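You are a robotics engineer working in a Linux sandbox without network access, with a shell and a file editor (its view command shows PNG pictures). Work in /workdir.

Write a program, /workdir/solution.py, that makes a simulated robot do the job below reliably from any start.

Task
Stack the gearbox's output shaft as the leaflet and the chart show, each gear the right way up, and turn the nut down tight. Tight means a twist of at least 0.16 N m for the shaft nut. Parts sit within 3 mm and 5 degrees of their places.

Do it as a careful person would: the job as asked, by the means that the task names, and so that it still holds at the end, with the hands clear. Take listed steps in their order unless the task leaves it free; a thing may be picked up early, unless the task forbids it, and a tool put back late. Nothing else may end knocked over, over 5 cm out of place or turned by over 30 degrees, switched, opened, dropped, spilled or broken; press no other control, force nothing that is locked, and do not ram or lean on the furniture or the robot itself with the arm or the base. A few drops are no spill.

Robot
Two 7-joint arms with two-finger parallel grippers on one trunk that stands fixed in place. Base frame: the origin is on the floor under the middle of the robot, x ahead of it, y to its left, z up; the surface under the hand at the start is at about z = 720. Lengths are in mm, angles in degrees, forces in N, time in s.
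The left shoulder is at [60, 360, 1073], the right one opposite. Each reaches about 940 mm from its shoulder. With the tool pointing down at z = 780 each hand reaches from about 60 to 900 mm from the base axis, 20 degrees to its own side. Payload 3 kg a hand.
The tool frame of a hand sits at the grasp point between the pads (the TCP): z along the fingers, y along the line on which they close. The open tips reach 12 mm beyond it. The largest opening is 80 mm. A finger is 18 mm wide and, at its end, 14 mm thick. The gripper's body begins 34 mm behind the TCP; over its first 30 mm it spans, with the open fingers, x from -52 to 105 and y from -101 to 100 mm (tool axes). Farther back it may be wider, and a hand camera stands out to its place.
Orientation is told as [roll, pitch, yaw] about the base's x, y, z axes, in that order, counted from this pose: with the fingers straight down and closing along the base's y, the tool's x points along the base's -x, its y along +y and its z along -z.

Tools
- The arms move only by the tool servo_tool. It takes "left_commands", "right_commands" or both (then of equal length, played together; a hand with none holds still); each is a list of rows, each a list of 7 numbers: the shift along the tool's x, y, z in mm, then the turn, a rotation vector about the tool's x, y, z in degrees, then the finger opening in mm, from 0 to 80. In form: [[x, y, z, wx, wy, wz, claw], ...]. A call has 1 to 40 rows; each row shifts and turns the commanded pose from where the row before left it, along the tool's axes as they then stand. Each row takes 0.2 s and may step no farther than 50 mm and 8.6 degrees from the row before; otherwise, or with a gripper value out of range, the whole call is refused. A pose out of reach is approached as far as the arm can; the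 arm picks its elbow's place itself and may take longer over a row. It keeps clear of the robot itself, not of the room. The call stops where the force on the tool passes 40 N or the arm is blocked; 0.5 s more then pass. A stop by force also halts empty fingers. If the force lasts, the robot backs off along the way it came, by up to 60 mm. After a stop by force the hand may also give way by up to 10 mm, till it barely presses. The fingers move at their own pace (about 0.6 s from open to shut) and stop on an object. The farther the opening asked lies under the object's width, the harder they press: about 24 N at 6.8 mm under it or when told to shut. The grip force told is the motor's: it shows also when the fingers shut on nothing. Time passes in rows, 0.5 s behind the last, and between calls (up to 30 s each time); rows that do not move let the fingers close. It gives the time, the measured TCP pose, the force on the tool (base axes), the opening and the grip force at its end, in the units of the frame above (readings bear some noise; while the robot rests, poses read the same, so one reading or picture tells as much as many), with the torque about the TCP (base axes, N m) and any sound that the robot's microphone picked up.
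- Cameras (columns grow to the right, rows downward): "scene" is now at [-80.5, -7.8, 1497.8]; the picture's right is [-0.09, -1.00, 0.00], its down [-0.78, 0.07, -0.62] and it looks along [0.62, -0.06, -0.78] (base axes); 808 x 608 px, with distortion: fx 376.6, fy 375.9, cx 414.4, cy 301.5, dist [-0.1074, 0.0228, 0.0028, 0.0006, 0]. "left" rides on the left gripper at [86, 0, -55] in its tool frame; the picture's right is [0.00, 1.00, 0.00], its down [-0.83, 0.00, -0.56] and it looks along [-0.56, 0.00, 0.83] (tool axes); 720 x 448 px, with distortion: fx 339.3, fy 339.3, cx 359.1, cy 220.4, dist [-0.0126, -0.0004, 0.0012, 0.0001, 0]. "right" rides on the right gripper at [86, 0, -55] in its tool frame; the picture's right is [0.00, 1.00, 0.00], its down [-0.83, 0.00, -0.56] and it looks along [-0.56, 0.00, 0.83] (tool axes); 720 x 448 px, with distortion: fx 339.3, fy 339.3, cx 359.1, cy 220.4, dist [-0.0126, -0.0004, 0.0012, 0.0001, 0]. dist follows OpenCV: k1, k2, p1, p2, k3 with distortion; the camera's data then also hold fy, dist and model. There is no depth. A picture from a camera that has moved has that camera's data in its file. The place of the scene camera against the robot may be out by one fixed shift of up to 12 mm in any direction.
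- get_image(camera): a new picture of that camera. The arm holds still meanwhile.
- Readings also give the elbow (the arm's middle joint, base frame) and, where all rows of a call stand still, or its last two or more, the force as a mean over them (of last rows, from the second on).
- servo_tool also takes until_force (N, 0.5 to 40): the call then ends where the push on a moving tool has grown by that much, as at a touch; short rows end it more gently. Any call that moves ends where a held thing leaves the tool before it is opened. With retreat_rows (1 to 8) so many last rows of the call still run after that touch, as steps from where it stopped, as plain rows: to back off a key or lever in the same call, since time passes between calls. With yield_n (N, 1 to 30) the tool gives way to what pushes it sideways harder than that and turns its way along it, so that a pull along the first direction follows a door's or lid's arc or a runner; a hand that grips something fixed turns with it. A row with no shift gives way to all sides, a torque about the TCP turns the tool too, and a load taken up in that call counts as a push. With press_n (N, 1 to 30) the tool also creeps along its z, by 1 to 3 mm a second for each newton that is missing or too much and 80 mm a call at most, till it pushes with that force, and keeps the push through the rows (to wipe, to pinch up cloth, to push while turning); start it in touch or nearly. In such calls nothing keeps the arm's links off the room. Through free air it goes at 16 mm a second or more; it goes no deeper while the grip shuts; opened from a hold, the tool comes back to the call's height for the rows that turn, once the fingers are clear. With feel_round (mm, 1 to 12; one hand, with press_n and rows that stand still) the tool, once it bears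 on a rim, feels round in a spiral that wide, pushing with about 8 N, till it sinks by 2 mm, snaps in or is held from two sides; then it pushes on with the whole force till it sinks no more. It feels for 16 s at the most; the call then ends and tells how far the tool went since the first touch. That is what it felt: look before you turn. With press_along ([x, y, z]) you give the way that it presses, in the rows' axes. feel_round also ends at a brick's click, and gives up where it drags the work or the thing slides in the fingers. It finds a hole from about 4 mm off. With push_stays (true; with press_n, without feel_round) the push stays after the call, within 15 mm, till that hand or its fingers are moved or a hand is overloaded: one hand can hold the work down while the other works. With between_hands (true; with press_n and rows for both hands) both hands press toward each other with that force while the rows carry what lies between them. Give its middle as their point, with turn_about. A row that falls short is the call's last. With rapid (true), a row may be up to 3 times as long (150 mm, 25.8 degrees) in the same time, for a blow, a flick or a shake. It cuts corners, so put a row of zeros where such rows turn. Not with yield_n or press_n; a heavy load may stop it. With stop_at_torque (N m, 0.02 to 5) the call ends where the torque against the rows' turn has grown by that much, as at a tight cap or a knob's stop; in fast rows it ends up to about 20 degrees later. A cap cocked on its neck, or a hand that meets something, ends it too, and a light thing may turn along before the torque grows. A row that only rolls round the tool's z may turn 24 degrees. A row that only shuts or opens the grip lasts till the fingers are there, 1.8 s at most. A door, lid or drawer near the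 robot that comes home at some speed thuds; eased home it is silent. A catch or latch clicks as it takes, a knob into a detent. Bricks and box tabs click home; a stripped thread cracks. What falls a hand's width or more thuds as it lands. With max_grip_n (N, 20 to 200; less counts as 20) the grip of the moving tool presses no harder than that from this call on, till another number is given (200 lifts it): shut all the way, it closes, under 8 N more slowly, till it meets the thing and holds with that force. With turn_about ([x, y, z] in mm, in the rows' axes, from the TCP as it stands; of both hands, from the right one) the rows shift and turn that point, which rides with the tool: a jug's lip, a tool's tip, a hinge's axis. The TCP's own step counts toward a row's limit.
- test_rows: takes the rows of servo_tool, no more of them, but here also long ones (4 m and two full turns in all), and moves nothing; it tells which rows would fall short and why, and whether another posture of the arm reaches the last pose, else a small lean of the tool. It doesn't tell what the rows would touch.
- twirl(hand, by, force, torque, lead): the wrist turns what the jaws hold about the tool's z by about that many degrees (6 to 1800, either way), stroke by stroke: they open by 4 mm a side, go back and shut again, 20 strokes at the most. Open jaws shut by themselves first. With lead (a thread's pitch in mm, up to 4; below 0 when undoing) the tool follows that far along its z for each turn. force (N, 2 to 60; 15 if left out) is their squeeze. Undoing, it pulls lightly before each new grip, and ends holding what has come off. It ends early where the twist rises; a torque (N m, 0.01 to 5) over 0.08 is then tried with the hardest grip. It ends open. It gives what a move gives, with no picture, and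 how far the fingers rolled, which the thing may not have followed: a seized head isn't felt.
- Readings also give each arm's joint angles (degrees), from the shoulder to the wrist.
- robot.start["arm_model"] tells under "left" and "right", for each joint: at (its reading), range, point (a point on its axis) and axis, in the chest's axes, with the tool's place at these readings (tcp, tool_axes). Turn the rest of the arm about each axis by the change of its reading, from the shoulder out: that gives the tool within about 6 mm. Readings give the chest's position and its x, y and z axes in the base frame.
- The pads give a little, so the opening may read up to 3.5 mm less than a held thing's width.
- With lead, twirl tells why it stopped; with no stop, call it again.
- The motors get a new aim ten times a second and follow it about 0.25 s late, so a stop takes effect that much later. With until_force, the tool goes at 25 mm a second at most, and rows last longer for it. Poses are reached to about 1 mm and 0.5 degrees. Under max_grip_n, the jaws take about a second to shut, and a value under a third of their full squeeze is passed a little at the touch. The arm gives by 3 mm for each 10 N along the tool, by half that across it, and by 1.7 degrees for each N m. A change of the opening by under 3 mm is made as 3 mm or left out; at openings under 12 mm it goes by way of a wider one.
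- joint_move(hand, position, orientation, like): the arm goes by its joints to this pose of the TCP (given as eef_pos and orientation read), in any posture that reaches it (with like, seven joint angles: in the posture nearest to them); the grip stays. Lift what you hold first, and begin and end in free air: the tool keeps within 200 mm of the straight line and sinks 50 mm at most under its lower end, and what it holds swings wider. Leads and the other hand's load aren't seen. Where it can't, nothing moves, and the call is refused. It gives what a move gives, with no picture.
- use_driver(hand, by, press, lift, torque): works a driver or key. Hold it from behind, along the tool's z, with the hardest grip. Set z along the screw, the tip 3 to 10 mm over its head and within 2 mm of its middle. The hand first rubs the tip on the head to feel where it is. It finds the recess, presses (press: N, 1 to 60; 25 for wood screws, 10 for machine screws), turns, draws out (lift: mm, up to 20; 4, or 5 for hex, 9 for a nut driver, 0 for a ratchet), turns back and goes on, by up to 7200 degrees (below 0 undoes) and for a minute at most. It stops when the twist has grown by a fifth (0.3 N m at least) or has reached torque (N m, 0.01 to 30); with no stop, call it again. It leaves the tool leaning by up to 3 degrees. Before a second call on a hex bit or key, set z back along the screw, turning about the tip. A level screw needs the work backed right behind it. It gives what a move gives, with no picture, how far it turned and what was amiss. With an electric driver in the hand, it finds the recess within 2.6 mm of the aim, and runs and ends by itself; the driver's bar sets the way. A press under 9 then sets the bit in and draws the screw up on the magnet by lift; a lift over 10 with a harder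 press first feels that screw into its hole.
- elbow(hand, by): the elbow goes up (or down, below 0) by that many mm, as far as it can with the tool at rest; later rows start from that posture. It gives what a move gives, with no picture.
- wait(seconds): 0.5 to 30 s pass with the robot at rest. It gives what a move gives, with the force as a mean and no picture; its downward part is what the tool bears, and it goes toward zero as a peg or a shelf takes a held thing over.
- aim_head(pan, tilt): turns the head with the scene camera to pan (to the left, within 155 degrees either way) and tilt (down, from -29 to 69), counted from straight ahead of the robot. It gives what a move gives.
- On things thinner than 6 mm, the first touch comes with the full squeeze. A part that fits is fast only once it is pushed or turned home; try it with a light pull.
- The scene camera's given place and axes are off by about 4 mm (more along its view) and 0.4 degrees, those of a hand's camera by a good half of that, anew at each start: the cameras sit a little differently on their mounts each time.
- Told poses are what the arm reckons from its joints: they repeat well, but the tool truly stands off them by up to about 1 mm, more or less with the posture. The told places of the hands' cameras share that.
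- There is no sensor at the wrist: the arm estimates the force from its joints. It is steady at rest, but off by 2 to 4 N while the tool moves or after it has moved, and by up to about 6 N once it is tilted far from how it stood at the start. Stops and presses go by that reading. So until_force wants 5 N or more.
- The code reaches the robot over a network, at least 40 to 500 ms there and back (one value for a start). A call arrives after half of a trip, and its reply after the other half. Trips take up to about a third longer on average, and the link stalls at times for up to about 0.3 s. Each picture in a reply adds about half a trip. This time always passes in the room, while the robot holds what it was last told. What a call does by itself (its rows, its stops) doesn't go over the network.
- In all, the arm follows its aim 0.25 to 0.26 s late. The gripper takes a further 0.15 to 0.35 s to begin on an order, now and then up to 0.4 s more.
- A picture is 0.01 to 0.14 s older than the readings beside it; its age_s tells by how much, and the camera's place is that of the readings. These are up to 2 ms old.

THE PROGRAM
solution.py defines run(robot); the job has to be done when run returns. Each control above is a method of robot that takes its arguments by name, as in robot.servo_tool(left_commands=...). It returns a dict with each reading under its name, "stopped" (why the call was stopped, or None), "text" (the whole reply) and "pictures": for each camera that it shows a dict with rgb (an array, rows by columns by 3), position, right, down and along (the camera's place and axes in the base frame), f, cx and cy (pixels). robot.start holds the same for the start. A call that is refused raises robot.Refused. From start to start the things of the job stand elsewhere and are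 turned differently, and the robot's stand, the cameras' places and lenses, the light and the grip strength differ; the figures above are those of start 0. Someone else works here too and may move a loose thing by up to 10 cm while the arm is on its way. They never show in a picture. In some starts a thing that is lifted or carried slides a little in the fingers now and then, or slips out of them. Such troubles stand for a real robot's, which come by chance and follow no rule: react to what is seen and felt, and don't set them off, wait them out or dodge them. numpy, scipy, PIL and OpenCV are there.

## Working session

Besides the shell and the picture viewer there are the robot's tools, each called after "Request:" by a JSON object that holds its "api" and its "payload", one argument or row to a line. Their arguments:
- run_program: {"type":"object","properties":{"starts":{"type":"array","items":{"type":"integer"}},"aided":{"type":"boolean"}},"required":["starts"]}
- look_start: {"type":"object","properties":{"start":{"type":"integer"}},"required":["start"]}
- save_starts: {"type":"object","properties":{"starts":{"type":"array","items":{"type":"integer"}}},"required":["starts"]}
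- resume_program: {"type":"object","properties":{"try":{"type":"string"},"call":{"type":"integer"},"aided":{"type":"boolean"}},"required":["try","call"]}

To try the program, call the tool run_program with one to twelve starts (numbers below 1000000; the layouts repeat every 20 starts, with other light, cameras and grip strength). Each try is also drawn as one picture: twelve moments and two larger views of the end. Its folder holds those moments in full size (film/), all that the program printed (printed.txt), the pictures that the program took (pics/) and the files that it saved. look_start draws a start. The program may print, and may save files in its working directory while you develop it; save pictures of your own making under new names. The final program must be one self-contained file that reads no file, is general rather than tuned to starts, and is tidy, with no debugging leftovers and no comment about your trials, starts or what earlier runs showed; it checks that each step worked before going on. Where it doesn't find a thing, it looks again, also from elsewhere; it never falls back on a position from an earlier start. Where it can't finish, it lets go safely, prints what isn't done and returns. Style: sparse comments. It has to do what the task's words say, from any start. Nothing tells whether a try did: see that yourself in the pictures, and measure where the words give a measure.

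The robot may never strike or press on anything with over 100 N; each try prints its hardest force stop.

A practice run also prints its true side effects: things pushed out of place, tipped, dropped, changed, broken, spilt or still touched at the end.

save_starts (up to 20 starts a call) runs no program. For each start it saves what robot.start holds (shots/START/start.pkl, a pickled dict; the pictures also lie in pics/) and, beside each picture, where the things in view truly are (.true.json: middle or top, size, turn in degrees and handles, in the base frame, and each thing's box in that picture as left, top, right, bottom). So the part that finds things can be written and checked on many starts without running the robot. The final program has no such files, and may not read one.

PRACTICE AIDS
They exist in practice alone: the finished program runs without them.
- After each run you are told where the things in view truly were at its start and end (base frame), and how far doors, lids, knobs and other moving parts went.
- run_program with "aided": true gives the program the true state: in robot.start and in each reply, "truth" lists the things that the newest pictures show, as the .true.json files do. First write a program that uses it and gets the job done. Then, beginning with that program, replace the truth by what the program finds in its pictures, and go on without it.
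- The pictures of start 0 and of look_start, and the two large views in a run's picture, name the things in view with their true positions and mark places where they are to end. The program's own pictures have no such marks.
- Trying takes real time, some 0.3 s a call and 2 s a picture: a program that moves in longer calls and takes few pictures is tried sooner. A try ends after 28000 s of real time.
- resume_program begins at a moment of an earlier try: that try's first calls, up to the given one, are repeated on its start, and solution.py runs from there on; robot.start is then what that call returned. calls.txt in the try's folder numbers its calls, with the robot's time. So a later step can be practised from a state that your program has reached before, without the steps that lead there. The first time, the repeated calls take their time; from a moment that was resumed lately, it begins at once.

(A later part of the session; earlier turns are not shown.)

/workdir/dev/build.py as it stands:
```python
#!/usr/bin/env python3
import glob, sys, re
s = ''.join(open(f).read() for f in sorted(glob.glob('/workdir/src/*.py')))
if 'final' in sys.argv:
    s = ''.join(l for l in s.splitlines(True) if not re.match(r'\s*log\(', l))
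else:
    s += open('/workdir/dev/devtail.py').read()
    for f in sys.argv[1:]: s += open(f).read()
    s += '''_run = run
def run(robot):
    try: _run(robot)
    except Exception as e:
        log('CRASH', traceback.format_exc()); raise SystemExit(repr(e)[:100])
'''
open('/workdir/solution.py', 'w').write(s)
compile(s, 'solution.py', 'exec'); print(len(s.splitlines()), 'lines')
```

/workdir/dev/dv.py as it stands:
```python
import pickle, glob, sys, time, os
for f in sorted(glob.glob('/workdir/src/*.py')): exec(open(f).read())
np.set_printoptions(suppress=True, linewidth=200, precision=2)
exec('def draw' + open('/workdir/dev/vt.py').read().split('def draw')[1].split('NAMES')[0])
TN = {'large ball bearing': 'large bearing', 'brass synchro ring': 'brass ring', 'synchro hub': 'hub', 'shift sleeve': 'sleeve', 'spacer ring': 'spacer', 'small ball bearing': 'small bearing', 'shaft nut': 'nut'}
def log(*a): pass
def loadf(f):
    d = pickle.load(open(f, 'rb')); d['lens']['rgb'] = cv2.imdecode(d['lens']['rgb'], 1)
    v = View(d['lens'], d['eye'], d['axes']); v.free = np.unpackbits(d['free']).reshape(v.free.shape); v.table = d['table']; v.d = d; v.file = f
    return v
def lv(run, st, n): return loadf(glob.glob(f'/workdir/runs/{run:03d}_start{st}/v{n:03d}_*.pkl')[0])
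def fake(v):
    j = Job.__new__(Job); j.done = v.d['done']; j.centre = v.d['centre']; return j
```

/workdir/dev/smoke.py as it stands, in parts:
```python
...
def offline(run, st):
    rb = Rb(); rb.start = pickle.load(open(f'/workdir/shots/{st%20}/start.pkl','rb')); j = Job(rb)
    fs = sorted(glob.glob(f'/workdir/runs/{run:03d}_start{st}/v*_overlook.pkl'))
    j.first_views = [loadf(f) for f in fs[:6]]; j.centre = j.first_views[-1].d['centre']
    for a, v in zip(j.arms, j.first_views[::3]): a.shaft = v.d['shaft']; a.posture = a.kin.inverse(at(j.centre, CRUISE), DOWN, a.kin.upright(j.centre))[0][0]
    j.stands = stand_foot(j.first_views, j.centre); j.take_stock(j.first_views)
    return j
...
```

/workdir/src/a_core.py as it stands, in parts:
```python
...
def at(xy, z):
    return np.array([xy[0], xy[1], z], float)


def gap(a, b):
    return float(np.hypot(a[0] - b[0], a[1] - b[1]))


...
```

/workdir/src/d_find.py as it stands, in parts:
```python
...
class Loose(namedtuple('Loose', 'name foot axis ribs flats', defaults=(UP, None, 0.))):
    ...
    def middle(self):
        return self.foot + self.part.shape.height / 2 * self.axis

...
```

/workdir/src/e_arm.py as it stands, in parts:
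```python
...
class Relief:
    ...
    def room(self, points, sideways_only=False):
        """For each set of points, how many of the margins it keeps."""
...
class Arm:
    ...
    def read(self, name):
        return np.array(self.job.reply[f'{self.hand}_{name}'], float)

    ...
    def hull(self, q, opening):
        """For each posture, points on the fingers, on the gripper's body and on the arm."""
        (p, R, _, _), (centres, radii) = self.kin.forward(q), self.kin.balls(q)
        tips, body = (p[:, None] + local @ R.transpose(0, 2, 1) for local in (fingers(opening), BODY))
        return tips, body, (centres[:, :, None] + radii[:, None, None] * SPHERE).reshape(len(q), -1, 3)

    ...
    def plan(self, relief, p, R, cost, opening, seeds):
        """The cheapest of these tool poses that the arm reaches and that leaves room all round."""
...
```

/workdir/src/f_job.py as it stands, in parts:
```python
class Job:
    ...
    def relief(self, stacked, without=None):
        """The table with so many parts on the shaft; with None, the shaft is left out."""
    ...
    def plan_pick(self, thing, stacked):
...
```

```bash
cd /workdir && W=170 dev/lg 029 75 | grep -v -E 'colour|twirl|twist' | tail -27; echo; W=170 dev/lg 029 100 | grep -B12 -A6 'out of reach' | grep -v -E 'colour|scan'
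```

```text
[742 v118] look [(nut, (6.5)), (large bearing, (0.0))] [0.46 0.96 0.]
[746 v119] still nut 0.47
[749 v119] grip 26.5 34.2 [-1.4 -0.8 0.3] [-0.08 -0.25 16.7] [16. 24. 3. 155. 95. -1. -89.]
[755 v119] TROUBLE the shaft is in the way of the right arm
[757 v119] aside nut [-21.17 -173.52] -73.69 [0. -0. 0.] [18. 27. 0. 146. 0. 7. 18.]
[758 v119] aside nut [-21.17 -173.52] -73.69 [0. -0. 0.] [18. 27. 0. 146. 0. 7. 18.]
[760 v119] aside nut [-21.17 -173.52] -73.69 [0. -0. 0.] [18. 27. 0. 146. 0. 7. 18.]
[760 v119] TROUBLE it found no way there; nothing moved
[761 v119] aside nut [-92.78 148.27] -72.69 [0. -0. 0.] [53. 38. -0. 119. -0. 23. -187.]
[762 v119] aside nut [-92.78 148.27] -72.69 [0. -0. 0.] [53. 38. -0. 119. -0. 23. -187.]
[764 v119] aside nut [-92.78 148.27] -72.69 [0. -0. 0.] [53. 38. -0. 119. -0. 23. -187.]
[764 v119] TROUBLE it found no way there; nothing moved
[765 v119] aside nut [-21.29 -173.75] -73.19 [0. -0. 0.] [18. 27. 0. 146. 1. 7. -42.]
[767 v119] aside nut [-21.29 -173.75] -73.19 [0. -0. 0.] [18. 27. 0. 146. 1. 7. -42.]
[768 v119] aside nut [-21.29 -173.75] -73.19 [0. -0. 0.] [18. 27. 0. 146. 1. 7. -42.]
[768 v119] TROUBLE it found no way there; nothing moved
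[770 v119] aside nut [-20.91 -173.51] -73.19 [0. -0. 0.] [18. 27. -0. 146. -0. 7. 79.]
[779 v119] stop stopped in row 1 (right hand): the held thing left the tool; the commanded [-20.63 -174.04 33.3] [-0.2 -1.3 -0.6]
[805 v125] stock 1 1 [4.4]
[805 v125] plan nut [-21.25 -174.89] right 0.60 [0. 0. 140.] [18. 27. -0. 146. -0. 7. -122.]
[814 v126] pose 56.31 [474.88 -224.92 726.5] [0. 0. 1.] False []
[814 v126] look [(nut, (6.4)), (large bearing, (0.0))] [1.07 0.13 0.]
[817 v127] still nut 0.43
[820 v127] grip 26.5 33.9 [0. -1.8 0.3] [0.04 0.36 16.2] [20. 28. -1. 145. 4. 7. -106.]
[827 v128] hold [-0.12 -0.68 -0.96] [-0.54 0.18] [0.43 0.43 0.43 0.28 0.28]
[834 v128] stop stopped in row 7 (right hand): the force on the tool changed by as much as [0.17 0.46 222.7] [0.1 -1.2 -0.5]
[834 v128] lowered True [0.28 0.17 179.12] [0.1 -1.2 -0.5]

[252 v34] pushed [1.69 1. -0.5] [-0.4 -1.4 34.3] [(thrust was, [-0.0, 1.0], 16.0, 0), (large ball, [-0.0, 1.0], 0.0, 0)]
[255 v35] SIDE thrust washer True [(thrust was, [-0.0, 1.0], 16.0, 0), (large ball, [-0.0, 1.0], 0.0, 0)]
[262 v35] plan needle bearing [29.01 -86.95] right 1.96 [0. 0. 135.] [10. 40. 16. 116. -24. 26. -91.]
[268 v36] look [(needle bearing, (10.1)), (large bearing, (0.0))] [-1.79 -1.07 0.]
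[271 v36] plan needle bearing [27.22 -88.02] right 1.20 [0. 0. 135.] [28. 38. 0. 118. -0. 24. -107.]
[276 v37] look [(needle bearing, (9.8)), (large bearing, (0.0))] [0.53 -0.57 0.]
[279 v37] plan needle bearing [27.75 -88.6] right 1.08 [0. 0. 120.] [28. 38. 0. 118. -0. 24. -92.]
[283 v38] look [(needle bearing, (10.4)), (large bearing, (0.0))] [-0.52 0.74 0.]
[286 v38] plan needle bearing [27.22 -87.86] right 2.08 [0. 0. -30.] [10. 40. 16. 117. -24. 26. 74.]
[294 v39] look [(needle bearing, (14.0)), (large bearing, (0.0))] [0.04 -0.68 0.]
[297 v39] TROUBLE the needle bearing is out of reach
[328 v45] stock 15 15 [9.9 20.9 8.1 16.5 10.1 8.1 9.9 12.6 13.9 9.7 7.1 12.4 12. 8.1 3.5]
[328 v45] finds 0 0.05 -0.01 [413. 56. 756.] 83
[360 v51] stock 15 15 [9.6 22.4 7.8 9.1 10.1 7.8 9.6 8.8 10. 11.7 5.1 8.9 10.5 9.9 3.8]
[360 v51] plan needle bearing [28.32 -88.85] right 2.40 [0. 0. -15.] [28. 38. -0. 118. 0. 24. 43.]
[374 v52] pose 144.87 [572.99 -88.77 734.5] [0. 0. 1.] False [(true, [572.0, -88.0, 734.0], 0)]
[374 v52] look [(needle bearing, (10.7)), (large bearing, (0.0))] [-0.82 0.91 0.]
```

```bash
cd /workdir && sed -n 1,25p dev/smoke.py | cut -c1-220; grep -n -E ' 7(4[89]|5[0-5])\.' runs/029_start75/calls.txt
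```

```text
exec(open('/workdir/dev/dv.py').read())
def truly(*a): return ''
def log(*a): print(*a) if a[0] in ('finds','heat') else None
class Rb: pass
def offline(run, st):
    rb = Rb(); rb.start = pickle.load(open(f'/workdir/shots/{st%20}/start.pkl','rb')); j = Job(rb)
    fs = sorted(glob.glob(f'/workdir/runs/{run:03d}_start{st}/v*_overlook.pkl'))
    j.first_views = [loadf(f) for f in fs[:6]]; j.centre = j.first_views[-1].d['centre']
    for a, v in zip(j.arms, j.first_views[::3]): a.shaft = v.d['shaft']; a.posture = a.kin.inverse(at(j.centre, CRUISE), DOWN, a.kin.upright(j.centre))[0][0]
    j.stands = stand_foot(j.first_views, j.centre); j.take_stock(j.first_views)
    return j
if __name__ == '__main__' and 'smoke' in sys.argv[0]:
    j = offline(17, 26); print(len(j.loose), len(j.boards), max(j.plan_pick(t, 0).cost for t in j.loose))
    vs = [lv(17,26,209+i) for i in range(6)]; j.take_stock(vs); j.find_fallen(vs, 'nut'); print(j.loose[0], j.plan_pick(j.loose[0], 0).cost)
    for j.upset in (False, True): print(j.inspect(lv(17,26,39), Loose('needle bearing', np.array([491.,-265,720]))))
509:509 749.0 s servo_tool
510:510 750.2 s servo_tool
511:511 754.9 s servo_tool
512:512 755.9 s servo_tool
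```

```bash
cd /workdir && cat > dev/q3.py <<'E'
exec(open('/workdir/dev/smoke.py').read())
j = offline(29, 100); j.done = 2
print([(t.name, (t.middle[:2] - j.centre).round()) for t in j.loose if gap(t.middle, j.centre) < 200])
t = min((t for t in j.loose if 'needle' in t.name), key=lambda t: gap(t.foot, j.centre))
for xy in ([29.01, -86.95], [27.22, -88.02], [27.75, -88.6], [27.22, -87.86]):
    j.loose = [u for u in j.loose if u is not t]; t = t._replace(foot=at(j.centre + xy, 720)); j.loose.append(t)
    pl = j.plan_pick(t, 2); arm = pl.arm; rel = j.relief(2, t)
    print(pl.cost, pl.q.round(), [(d, [rel.room(h + d, i == 0)[0] for i, h in enumerate(arm.hull(pl.q[None], 46))]) for d in ([0,0,0],[1,0,0],[-1,0,0],[0,1,0],[0,-1,0])], arm.plan(rel, pl.p[None], pl.R[None], 0, 46, pl.q).cost)
E
OMP_NUM_THREADS=1 python3 dev/q3.py | sed 's/np.int64//g; s/array//g'
cat > dev/x7.py <<'E'

def run(robot):
    print({k: v for k, v in robot.start.items() if k.startswith('right')})
E
python3 dev/build.py dev/x7.py
```

```text
[('large bearing', ([-153.,   73.])), ('needle bearing', ([ 29., -87.])), ('hub', ([ 63., 117.])), ('needle bearing', ([-99., -91.])), ('third gear', ([-47., 151.])), ('fourth gear', ([102., -79.]))]
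1.205576587715801 [  28.   38.   -0.  117.   -0.   24. -107.] [([0, 0, 0], [(2), (3), (3)]), ([1, 0, 0], [(2), (3), (3)]), ([-1, 0, 0], [(2), (3), (3)]), ([0, 1, 0], [(2), (3), (3)]), ([0, -1, 0], [(2), (3), (3)])] 0.3
1.827901587715801 [ 10.  40.  16. 117. -24.  26. -76.] [([0, 0, 0], [(2), (3), (3)]), ([1, 0, 0], [(1), (3), (3)]), ([-1, 0, 0], [(2), (3), (3)]), ([0, 1, 0], [(2), (3), (3)]), ([0, -1, 0], [(2), (3), (3)])] 0.3
1.3264515877158012 [ 28.  38.  -0. 118.  -0.  24.  58.] [([0, 0, 0], [(2), (2), (3)]), ([1, 0, 0], [(2), (2), (3)]), ([-1, 0, 0], [(2), (2), (3)]), ([0, 1, 0], [(2), (2), (3)]), ([0, -1, 0], [(2), (2), (3)])] 1.3
2.078301587715801 [ 10.  40.  16. 117. -24.  26.  74.] [([0, 0, 0], [(2), (2), (3)]), ([1, 0, 0], [(2), (2), (3)]), ([-1, 0, 0], [(2), (2), (3)]), ([0, 1, 0], [(2), (2), (3)]), ([0, -1, 0], [(2), (2), (3)])] inf
1522 lines
```

Request:
{"api": "resume_program", "payload": {
  "try": "029_start75",
  "call": 511,
  "aided": true
}}

```text
start 75: the program ran to its end; ended at 755 s after 0 calls; force stops 0; side effects: w shaft nut is still touched; picture: runs/030_start75/film.png
truly, at the start (base frame, mm): large ball bearing middle [493.0, 419.0, 728.0], turned 141.0 degrees; thrust washer middle [592.0, -314.0, 735.0], turned -96.0 degrees; needle bearing middle [309.0, -108.0, 734.0], turned -39.0 degrees; first gear middle [494.0, -345.0, 734.0], turned -88.0 degrees; brass synchro ring middle [644.0, 112.0, 737.0], turned -89.0 degrees; synchro hub middle [361.0, 25.0, 728.0], turned 130.0 degrees; shift sleeve middle [518.0, -450.0, 730.0], turned -9.0 degrees; brass synchro ring middle [642.0, 207.0, 737.0], turned -89.0 degrees; needle bearing middle [359.0, 239.0, 734.0], turned 10.0 degrees; second gear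 middle [440.0, 243.0, 734.0], turned 91.0 degrees; thrust washer middle [641.0, 297.0, 735.0], turned -89.0 degrees; third gear middle [475.0, 103.0, 731.0], turned 60.0 degrees; spacer ring middle [392.0, -84.0, 726.0], turned -146.0 degrees; fourth gear middle [462.0, -238.0, 730.0], turned -142.0 degrees; small ball bearing middle [337.0, -475.0, 727.0], turned 45.0 degrees; nut washer middle [600.0, -229.0, 734.0], turned -96.0 degrees
truly, at the end (base frame, mm): large ball bearing middle [495.0, -50.0, 756.0], turned 142.0 degrees; thrust washer middle [495.0, -50.0, 766.0], turned -142.0 degrees; first gear middle [495.0, -50.0, 782.0], turned -86.0 degrees; brass synchro ring middle [495.0, -50.0, 793.0], turned -150.0 degrees; shift sleeve middle [495.0, -50.0, 804.0], turned -8.0 degrees; brass synchro ring middle [494.0, -50.0, 817.0], turned -137.0 degrees; second gear middle [495.0, -50.0, 827.0], turned 90.0 degrees; thrust washer middle [495.0, -50.0, 844.0], turned -90.0 degrees; third gear middle [495.0, -50.0, 856.0], turned -58.0 degrees; spacer ring middle [495.0, -50.0, 873.0], turned 65.0 degrees; fourth gear middle [495.0, -50.0, 889.0], turned -142.0 degrees; small ball bearing middle [495.0, -50.0, 906.0], turned 45.0 degrees; nut washer middle [495.0, -50.0, 914.0], turned 179.0 degrees; shaft nut middle [356.0, -350.0, 980.0], turned 163.0 degrees; ribbed board middle [595.0, -274.0, 726.0], turned -96.0 degrees
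{'right_eef_pos': [356.0, -350.5, 989.8], 'right_orientation': [-0.2, 0.1, 13.1], 'right_force': [-0.3, -0.5, -0.7], 'right_moment': [-0.01, 0.03, 0.02], 'right_opening': 26.5, 'right_grasp_force': 33.4, 'right_joint angles': [120.8, 76.7, -119.4, 163.2, 58.1, 85.1, -57.7], 'right_elbow': [-30.9, -67.1, 1184.9], "right joints allow a turn about the tool's z of": [180.0, -180.0]}
```

```bash
cd /workdir && wc -l src/*.py && ls dev runs | tail -80
```

```text
  112 src/a_core.py
  190 src/b_vision.py
   53 src/c_parts.py
  294 src/d_find.py
  229 src/e_arm.py
  603 src/f_job.py
 1481 total
006_start0
007_start0
008_start0
009_start1
009_start10
009_start12
009_start13
009_start17
009_start18
009_start19
009_start3
009_start5
009_start7
010_start0
010_start13
010_start3
010_start5
011_start0
011_start13
011_start3
011_start5
012_start5
013_start5
014_start0
015_start0
016_start20
016_start21
016_start22
016_start24
017_start26
017_start28
017_start29
017_start31
018_start34
018_start35
018_start36
018_start43
019_start34
019_start35
019_start36
019_start43
020_start27
020_start30
020_start42
020_start55
021_start60
021_start61
021_start63
021_start64
021_start65
021_start66
021_start68
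021_start69
021_start71
021_start72
021_start73
021_start74
022_start61
023_start66
024_start66
025_start66
026_start66
027_start66
028_start62
028_start67
028_start70
028_start75
028_start76
028_start77
028_start78
028_start79
029_start100
029_start107
029_start113
029_start116
029_start118
029_start119
029_start122
029_start75
030_start75
```

```bash
cd /workdir && cat src/a_*.py src/b_*.py
```

```text
"""Stacks the gearbox's output shaft and tightens its nut. Units: mm, degrees, N."""
from collections import namedtuple
from copy import copy
from itertools import product

import cv2
import numpy as np
from scipy.ndimage import gaussian_filter1d, maximum_filter, maximum_filter1d
from scipy.optimize import least_squares, linear_sum_assignment
from scipy.spatial.distance import cdist
from scipy.spatial.transform import Rotation as Rot

HANDS = ('left', 'right')
SIDE = {'left': 1, 'right': -1}
DOWN = np.diag([-1., 1., -1.])
UP = np.array([0., 0., 1.])
TABLE = 720.
TORQUE = 0.23  # N m, well over the 0.16 that counts as tight


class Trouble(Exception):
    """A step did not work out."""


def attitude(yaw=0., pitch=0., roll=0.):
    return Rot.from_euler('xyz', [roll, pitch, yaw], degrees=True).as_matrix() @ DOWN


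def turn(vector):
    return Rot.from_rotvec(np.radians(vector)).as_matrix()


def unit(v):
    return v / np.maximum(np.linalg.norm(v, axis=-1, keepdims=True), 1e-9)


def at(xy, z):
    return np.array([xy[0], xy[1], z], float)


def gap(a, b):
    return float(np.hypot(a[0] - b[0], a[1] - b[1]))


def angle(a, b):
    return float(np.degrees(np.arccos(np.clip(unit(a) @ unit(b), -1, 1))))


def tipped(axis, start=UP):
    """The shortest turn that brings start onto this axis."""
    return turn(unit(np.cross(start, axis) + [1e-7, 0, 0]) * angle(start, axis))


def circle(centre, radius):
    a = np.arange(12) * np.pi / 6
    return centre + radius * np.c_[np.cos(a), np.sin(a), 0 * a]


class Kinematics:
    """Forward and inverse kinematics of one arm, for many postures at once."""

    def __init__(self, model, chest, side):
        self.side = side
        self.zero = np.array(model['at'], float)
        self.limits = np.array(model['range'], float)
        self.points = np.array(model['point']) + chest
        self.axes = unit(np.array(model['axis'], float))
        self.tcp = np.array(model['tcp']) + chest
        self.tool = Rot.from_matrix(np.array(model['tool_axes']).T).as_matrix()
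        self.cross = np.array([np.cross(np.eye(3), a) for a in self.axes])

    def forward(self, q):
        a = np.radians(np.atleast_2d(q) - self.zero)[:, :, None, None]
        R, t = np.tile(np.eye(3), (len(a), 1, 1)), np.zeros((len(a), 3))
        points, axes = [], []
        for i, K in enumerate(self.cross):
            points.append(R @ self.points[i] + t)
            axes.append(R @ self.axes[i])
            R = R @ (np.eye(3) + np.sin(a[:, i]) * K + (1 - np.cos(a[:, i])) * (K @ K))
            t = points[-1] - R @ self.points[i]
        return R @ self.tcp + t, R @ self.tool, np.stack(points, 1), np.stack(axes, 1)

    def inverse(self, p, R, seeds, rounds=50):
        """Gives the postures, whether each reaches, and how far each is from a singular one."""
        q = np.atleast_2d(seeds).astype(float)
        for _ in range(rounds):
            t, Q, points, axes = self.forward(q)
            error = np.c_[(p - t) / 300, Rot.from_matrix(R @ Q.transpose(0, 2, 1)).as_rotvec()]
            Jt = np.concatenate([np.cross(axes, t[:, None] - points) / 300, axes], 2)
            J = Jt.transpose(0, 2, 1)
            step = (Jt @ np.linalg.solve(J @ Jt + 1e-3 * np.eye(6), error[..., None]))[..., 0]
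            step /= np.maximum(1, abs(step).max(1, keepdims=True) / 0.35)
            q = np.clip(q + np.degrees(step), self.limits[:, 0] + 4, self.limits[:, 1] - 4)
        return q, np.linalg.norm(error, axis=1) < 2e-3, np.linalg.svd(J, compute_uv=False)[:, -1]

    def balls(self, q):
        """Spheres that cover the wrist, the forearm and the elbow."""
        t, R, points, axes = self.forward(q)
        wrist, z = points[:, 5], R[:, :, 2]
        out = unit(np.cross(z, np.cross(t - wrist, z)))
        inward = self.side * np.cross(z, out)
        back = axes[:, 4] * np.sign(((points[:, 3] - wrist) * axes[:, 4]).sum(1))[:, None]
        centres = [wrist, wrist + 80 * inward, wrist + 85 * inward + 80 * back, wrist + 60 * inward + 160 * back,
                   wrist + 220 * back, wrist + 300 * back, points[:, 3],
                   wrist + 85 * out - 35 * z, wrist + 85 * out + 15 * z]
        return np.stack(centres, 1), np.array([60., 56, 42, 52, 62, 62, 85, 54, 52])

    def upright(self, p, yaw=0.):
        """A guess at the elbow-up posture over p."""
        bearing = np.degrees(np.arctan2(p[1] - self.points[0, 1], p[0] - self.points[0, 0]))
        roll = (self.side * (yaw - bearing) + 225) % 360 - 225
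        return np.array([-self.side * bearing, 15, 0, 110, 0, 55, roll])


def edge_strength(across, lengthwise):
    strength = across ** 3 / (across ** 2 + 9 * lengthwise ** 2 + 4)
    return strength / (strength + 16)


class View:
    """A picture with its camera, placed in any frame."""

    def __init__(self, picture, eye=None, axes=None):
        self.lens = picture
        self.rgb = picture['rgb'].astype(np.float32)
        self.tone = cv2.GaussianBlur(self.rgb * 130 / np.median(self.rgb), (0, 0), 0.6)
        self.eye = np.array(picture['position'], float) if eye is None else eye
        self.axes = np.array([picture['right'], picture['down'], picture['along']], float) if axes is None else axes
        self.free = np.ones(self.rgb.shape[:2], np.uint8)
        self.free[:2] = self.free[-2:] = self.free[:, :2] = self.free[:, -2:] = 0

    def tuned(self, part):
        """The same view; for a brass part, with edges of hue rather than of brightness."""
        view = copy(self)
        if part.metal == 'brass':
            hue = np.log(self.tone + 10)
            view.tone = np.dstack([110 * (hue - hue.mean(2, keepdims=True)), 0.2 * self.tone.mean(2)])
        return view

    def project(self, points):
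        c = (points - self.eye) @ self.axes.T
        depth = np.maximum(c[..., 2], 1e-3)
        x, y = np.clip(c[..., 0] / depth, -2, 2), np.clip(c[..., 1] / depth, -2, 2)
        k1, k2, p1, p2, k3 = self.lens['dist']
        r2 = x * x + y * y
        g = 1 + r2 * (k1 + r2 * (k2 + r2 * k3))
        u = self.lens['f'] * (x * g + 2 * p1 * x * y + p2 * (r2 + 2 * x * x)) + self.lens['cx']
        v = self.lens['fy'] * (y * g + p1 * (r2 + 2 * y * y) + 2 * p2 * x * y) + self.lens['cy']
        return np.stack([u, v], -1)

    def mask(self, points):
        cv2.fillConvexPoly(self.free, cv2.convexHull(np.rint(self.project(points)).astype(np.int32)), 0)

    def sees(self, points):
        uv = np.rint(self.project(points)).astype(int)
        h, w = self.free.shape
        return self.free[np.clip(uv[..., 1], 0, h - 1), np.clip(uv[..., 0], 0, w - 1)] > 0

    def colours(self, grid):
        return cv2.remap(self.rgb, self.project(grid).astype(np.float32), None, cv2.INTER_LINEAR)

    def tints(self, grid):
        """How far each grid point's colour belongs to each material."""
        ratio = np.log((cv2.GaussianBlur(self.colours(grid), (0, 0), 0.6) + 4) / (self.table + 4))
        tint = ratio[..., ::2] - ratio[..., 1:2]
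        far = np.stack([((tint - t) ** 2).sum(-1) for t in TINTS.values()])
        like = np.exp((far.min(0) - far) / 0.012)
        return dict(zip(TINTS, (like / like.sum(0)).astype(np.float32)))

    def edges(self, points, tangents, offsets):
        """Edge strength (0 to 1) across each model point at these pixel offsets, and the normals."""
        uv = self.project(points)
        along = unit(self.project(points + 0.1 * tangents) - uv)
        normal = along[:, ::-1] * [1, -1]
        line = uv[:, None] + offsets[:, None] * normal[:, None]

        def tone(a, n):
            where = line + (a * along + n * normal)[:, None]
            return cv2.remap(self.tone, where.astype(np.float32), None, cv2.INTER_CUBIC, borderMode=cv2.BORDER_REPLICATE)

        a, b, c, d = tone(-1, -0.6), tone(-1, 0.6), tone(1, -0.6), tone(1, 0.6)
        return edge_strength(np.linalg.norm(b + d - a - c, axis=2) / 2.4, np.linalg.norm(c + d - a - b, axis=2) / 4), normal

    def edge_maps(self, slack):
        """For twelve directions in the picture, the strength of such edges within so many pixels."""
        gx, gy = cv2.Sobel(self.tone, -1, 1, 0, scale=1 / 8), cv2.Sobel(self.tone, -1, 0, 1, scale=1 / 8)
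        slopes = [np.linalg.norm(gx * np.cos(a) + gy * np.sin(a), axis=2) for a in np.arange(12) * np.pi / 12]
        maps = [maximum_filter(edge_strength(slopes[i - 6], slopes[i]), int(1.5 * slack) | 1) for i in range(12)]
        return np.array([cv2.GaussianBlur(m, (0, 0), 0.6 * slack) for m in maps], np.float32)


class Shape:
    """A solid of revolution: (r, z) corners of its outside and of its bore, bottom up, and printed circles."""

    def __init__(self, outer, inner, marks=(), rough=()):
        self.outer, self.inner = np.array(outer, float), np.array(inner, float)
        self.radius, self.height = self.outer[:, 0].max(), self.outer[-1, 1]
        self.bore, self.marks = self.inner[:, 0].min(), marks
        self.circles = [(r, z, 0.4 if r in rough else 1.) for r, z in [*outer, *inner, *marks] if r > 0]

    def lowest(self, axis):
        """The height of the lowest point over the foot, with the shape lying along this axis."""
        return (self.outer @ [-np.hypot(*axis[:2]), axis[2]]).min()

    def solid(self, r, z):
        inside = (r > np.interp(z, *self.inner.T[::-1]) + 0.03) & (r < np.interp(z, *self.outer.T[::-1]) - 0.03)
        return inside & (z < self.height)

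    def trace(self, points, eye, step):
        """Heights through the shape from the top down, and for each ray its share and radius there."""
        z = np.arange(self.height - 0.1, self.outer[0, 1], -step)
        ray = eye - points
        t = (z - points[:, 2:]) / ray[:, 2:]
        return z, t, np.hypot(points[:, :1] + t * ray[:, :1], points[:, 1:2] + t * ray[:, 1:2])

    def hides(self, points, eye):
        z, t, r = self.trace(points, eye, 0.4)
        return (self.solid(r, z) & (t > 0) & (t < 1)).any(1)

    def render(self, points, eye):
        """For the rays through these points: whether they hit, whether on an upper face, and at what radius."""
        z, _, r = self.trace(points, eye, 1.)
        solid = self.solid(r, z)
        first = solid.argmax(1)
        r = r[np.arange(len(r)), first]
        return solid.any(1), ~self.solid(r, z[first] + 1.2), r

    def outline(self, eye, spacing):
        """Points, tangents and weights of the edges that show from eye, in the shape's frame."""
        facing, far = np.arctan2(eye[1], eye[0]), np.hypot(eye[0], eye[1])
        rows = []
        for r, z, weight in self.circles:
            n = int(2 * np.pi * r / spacing) + 1
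            a = facing + (np.arange(n) + 0.5) * 2 * np.pi / n
            rows.append(np.stack(np.broadcast_arrays(r * np.cos(a), r * np.sin(a), z, -np.sin(a), np.cos(a), 0, weight), 1))
        for (r, z0), (r1, z1) in zip(self.outer, self.outer[1:]):
            if r == r1 and far > 1.5 * r:
                steep = far / np.linalg.norm(eye)
                for a in facing + np.array([-1, 1]) * np.arccos(r / far):
                    rows += [[[r * np.cos(a), r * np.sin(a), z, 0, 0, 1, 1]]
                             for z in np.arange(z0 + 1, z1 - 0.5, spacing / steep)]
        rows = np.concatenate(rows)
        rows = rows[~self.hides(rows[:, :3], eye)]
        return rows[:, :3], rows[:, 3:6], rows[:, 6]

    def drawing(self, eye, foot, axis, spacing):
        """The outline at a pose, with lines that fall together in the picture counted once."""
        R = tipped(axis)
        points, tangents, weights = self.outline(R.T @ (eye - foot), spacing)
        points = foot + points @ R.T
        flat = unit(points - eye) * np.linalg.norm(foot - eye) / spacing
        return points, tangents @ R.T, 3 * spacing * weights / np.exp(-cdist(flat, flat, 'sqeuclidean')).sum(1)


Fit = namedtuple('Fit', 'foot axis score evidence')


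def fit(view, shape, foot, span, axis=UP, hidden=None, passes=2, pixels=4):
    """Matches a shape's edges to the picture within span (x, y, z in mm, tilts in degrees) of a pose."""
    rng = np.random.default_rng(0)
    span = np.r_[span, 0, 0, 0][:5].astype(float)
    lever = shape.height * (1 + axis[2]) / 2
    for stage in range(passes):
        R = tipped(axis)
        eye = R.T @ (view.eye - foot)
        pixel = np.linalg.norm(eye - lever * UP) / view.lens['f']
        local, tangents, weights = shape.outline(eye, pixels * pixel)
        points, tangents = foot + local @ R.T, tangents @ R.T
        shown = view.sees(points) if hidden is None else view.sees(points) & ~hidden(points)
        if shown.sum() < 10:
            return Fit(foot, axis, 0., 0.)
        points, tangents, weights = points[shown], tangents[shown], weights[shown]
        pivot = foot + lever * axis
        moves = [*np.eye(3), *(np.cross(np.radians(a), points - pivot) for a in R.T[:2])]
        uv = view.project(points)
        flow = np.stack([(view.project(points + 0.1 * m) - uv) * 10 for m in moves])
        reach = int(min(70, (np.linalg.norm(flow, axis=2).max(1) * span).sum() + 4))
        table, normal = view.edges(points, tangents, np.arange(-reach, reach + 0.1, 0.5))
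        J = 2 * (flow * normal).sum(2)
        scale = 2 / np.maximum(np.sqrt((J ** 2).mean(1)), 1e-6) * (span > 0)
        rows = np.arange(len(points)) * table.shape[1]

        def rate(steps, values):
            s = np.clip(steps @ J + 2 * reach, 0, 4 * reach - 1e-3)
            i = s.astype(int)
            return (values[rows + i] * (1 - s + i) + values[rows + i + 1] * (s - i)) @ weights / weights.sum()

        cells = np.prod(np.maximum(1, span / np.maximum(scale, 1e-6)))
        steps = rng.uniform(-1, 1, (int(np.clip(2 * cells, 100, 4000)), 5)) * span
        steps[0] = 0
        loose = np.linalg.inv(np.linalg.cholesky(J @ J.T / (4 * len(points)) + np.diag(4 / np.maximum(span, 1e-4) ** 2)))
        for blur, keep in ((3, 24), (2, 12), (1.2, 6), (0.6, 3), (0.25, 1), (0.1, 1), (0.04, 1))[2 if stage else 0:]:
            values = (gaussian_filter1d(maximum_filter1d(table, int(2 * blur) | 1), blur) if blur > 1 else table).ravel()
            steps = steps[np.argsort(-rate(steps, values))[:keep]]
            near = steps[:, None] + rng.normal(0, 0.5 * blur, (keep, 8 * int((span > 0).sum()), 5)) @ loose
            steps = np.clip(np.r_[steps, near.reshape(-1, 5)], -span, span)
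        scores = rate(steps, table.ravel())
        step = steps[scores.argmax()]
        axis = turn(R[:, :2] @ step[3:]) @ axis
        foot = pivot + step[:3] - lever * axis
        span = np.minimum(span, 4 * scale)
    return Fit(foot, axis, float(scores.max()), float((scores.max() - 0.14) * weights.sum() * pixels * pixel))
```

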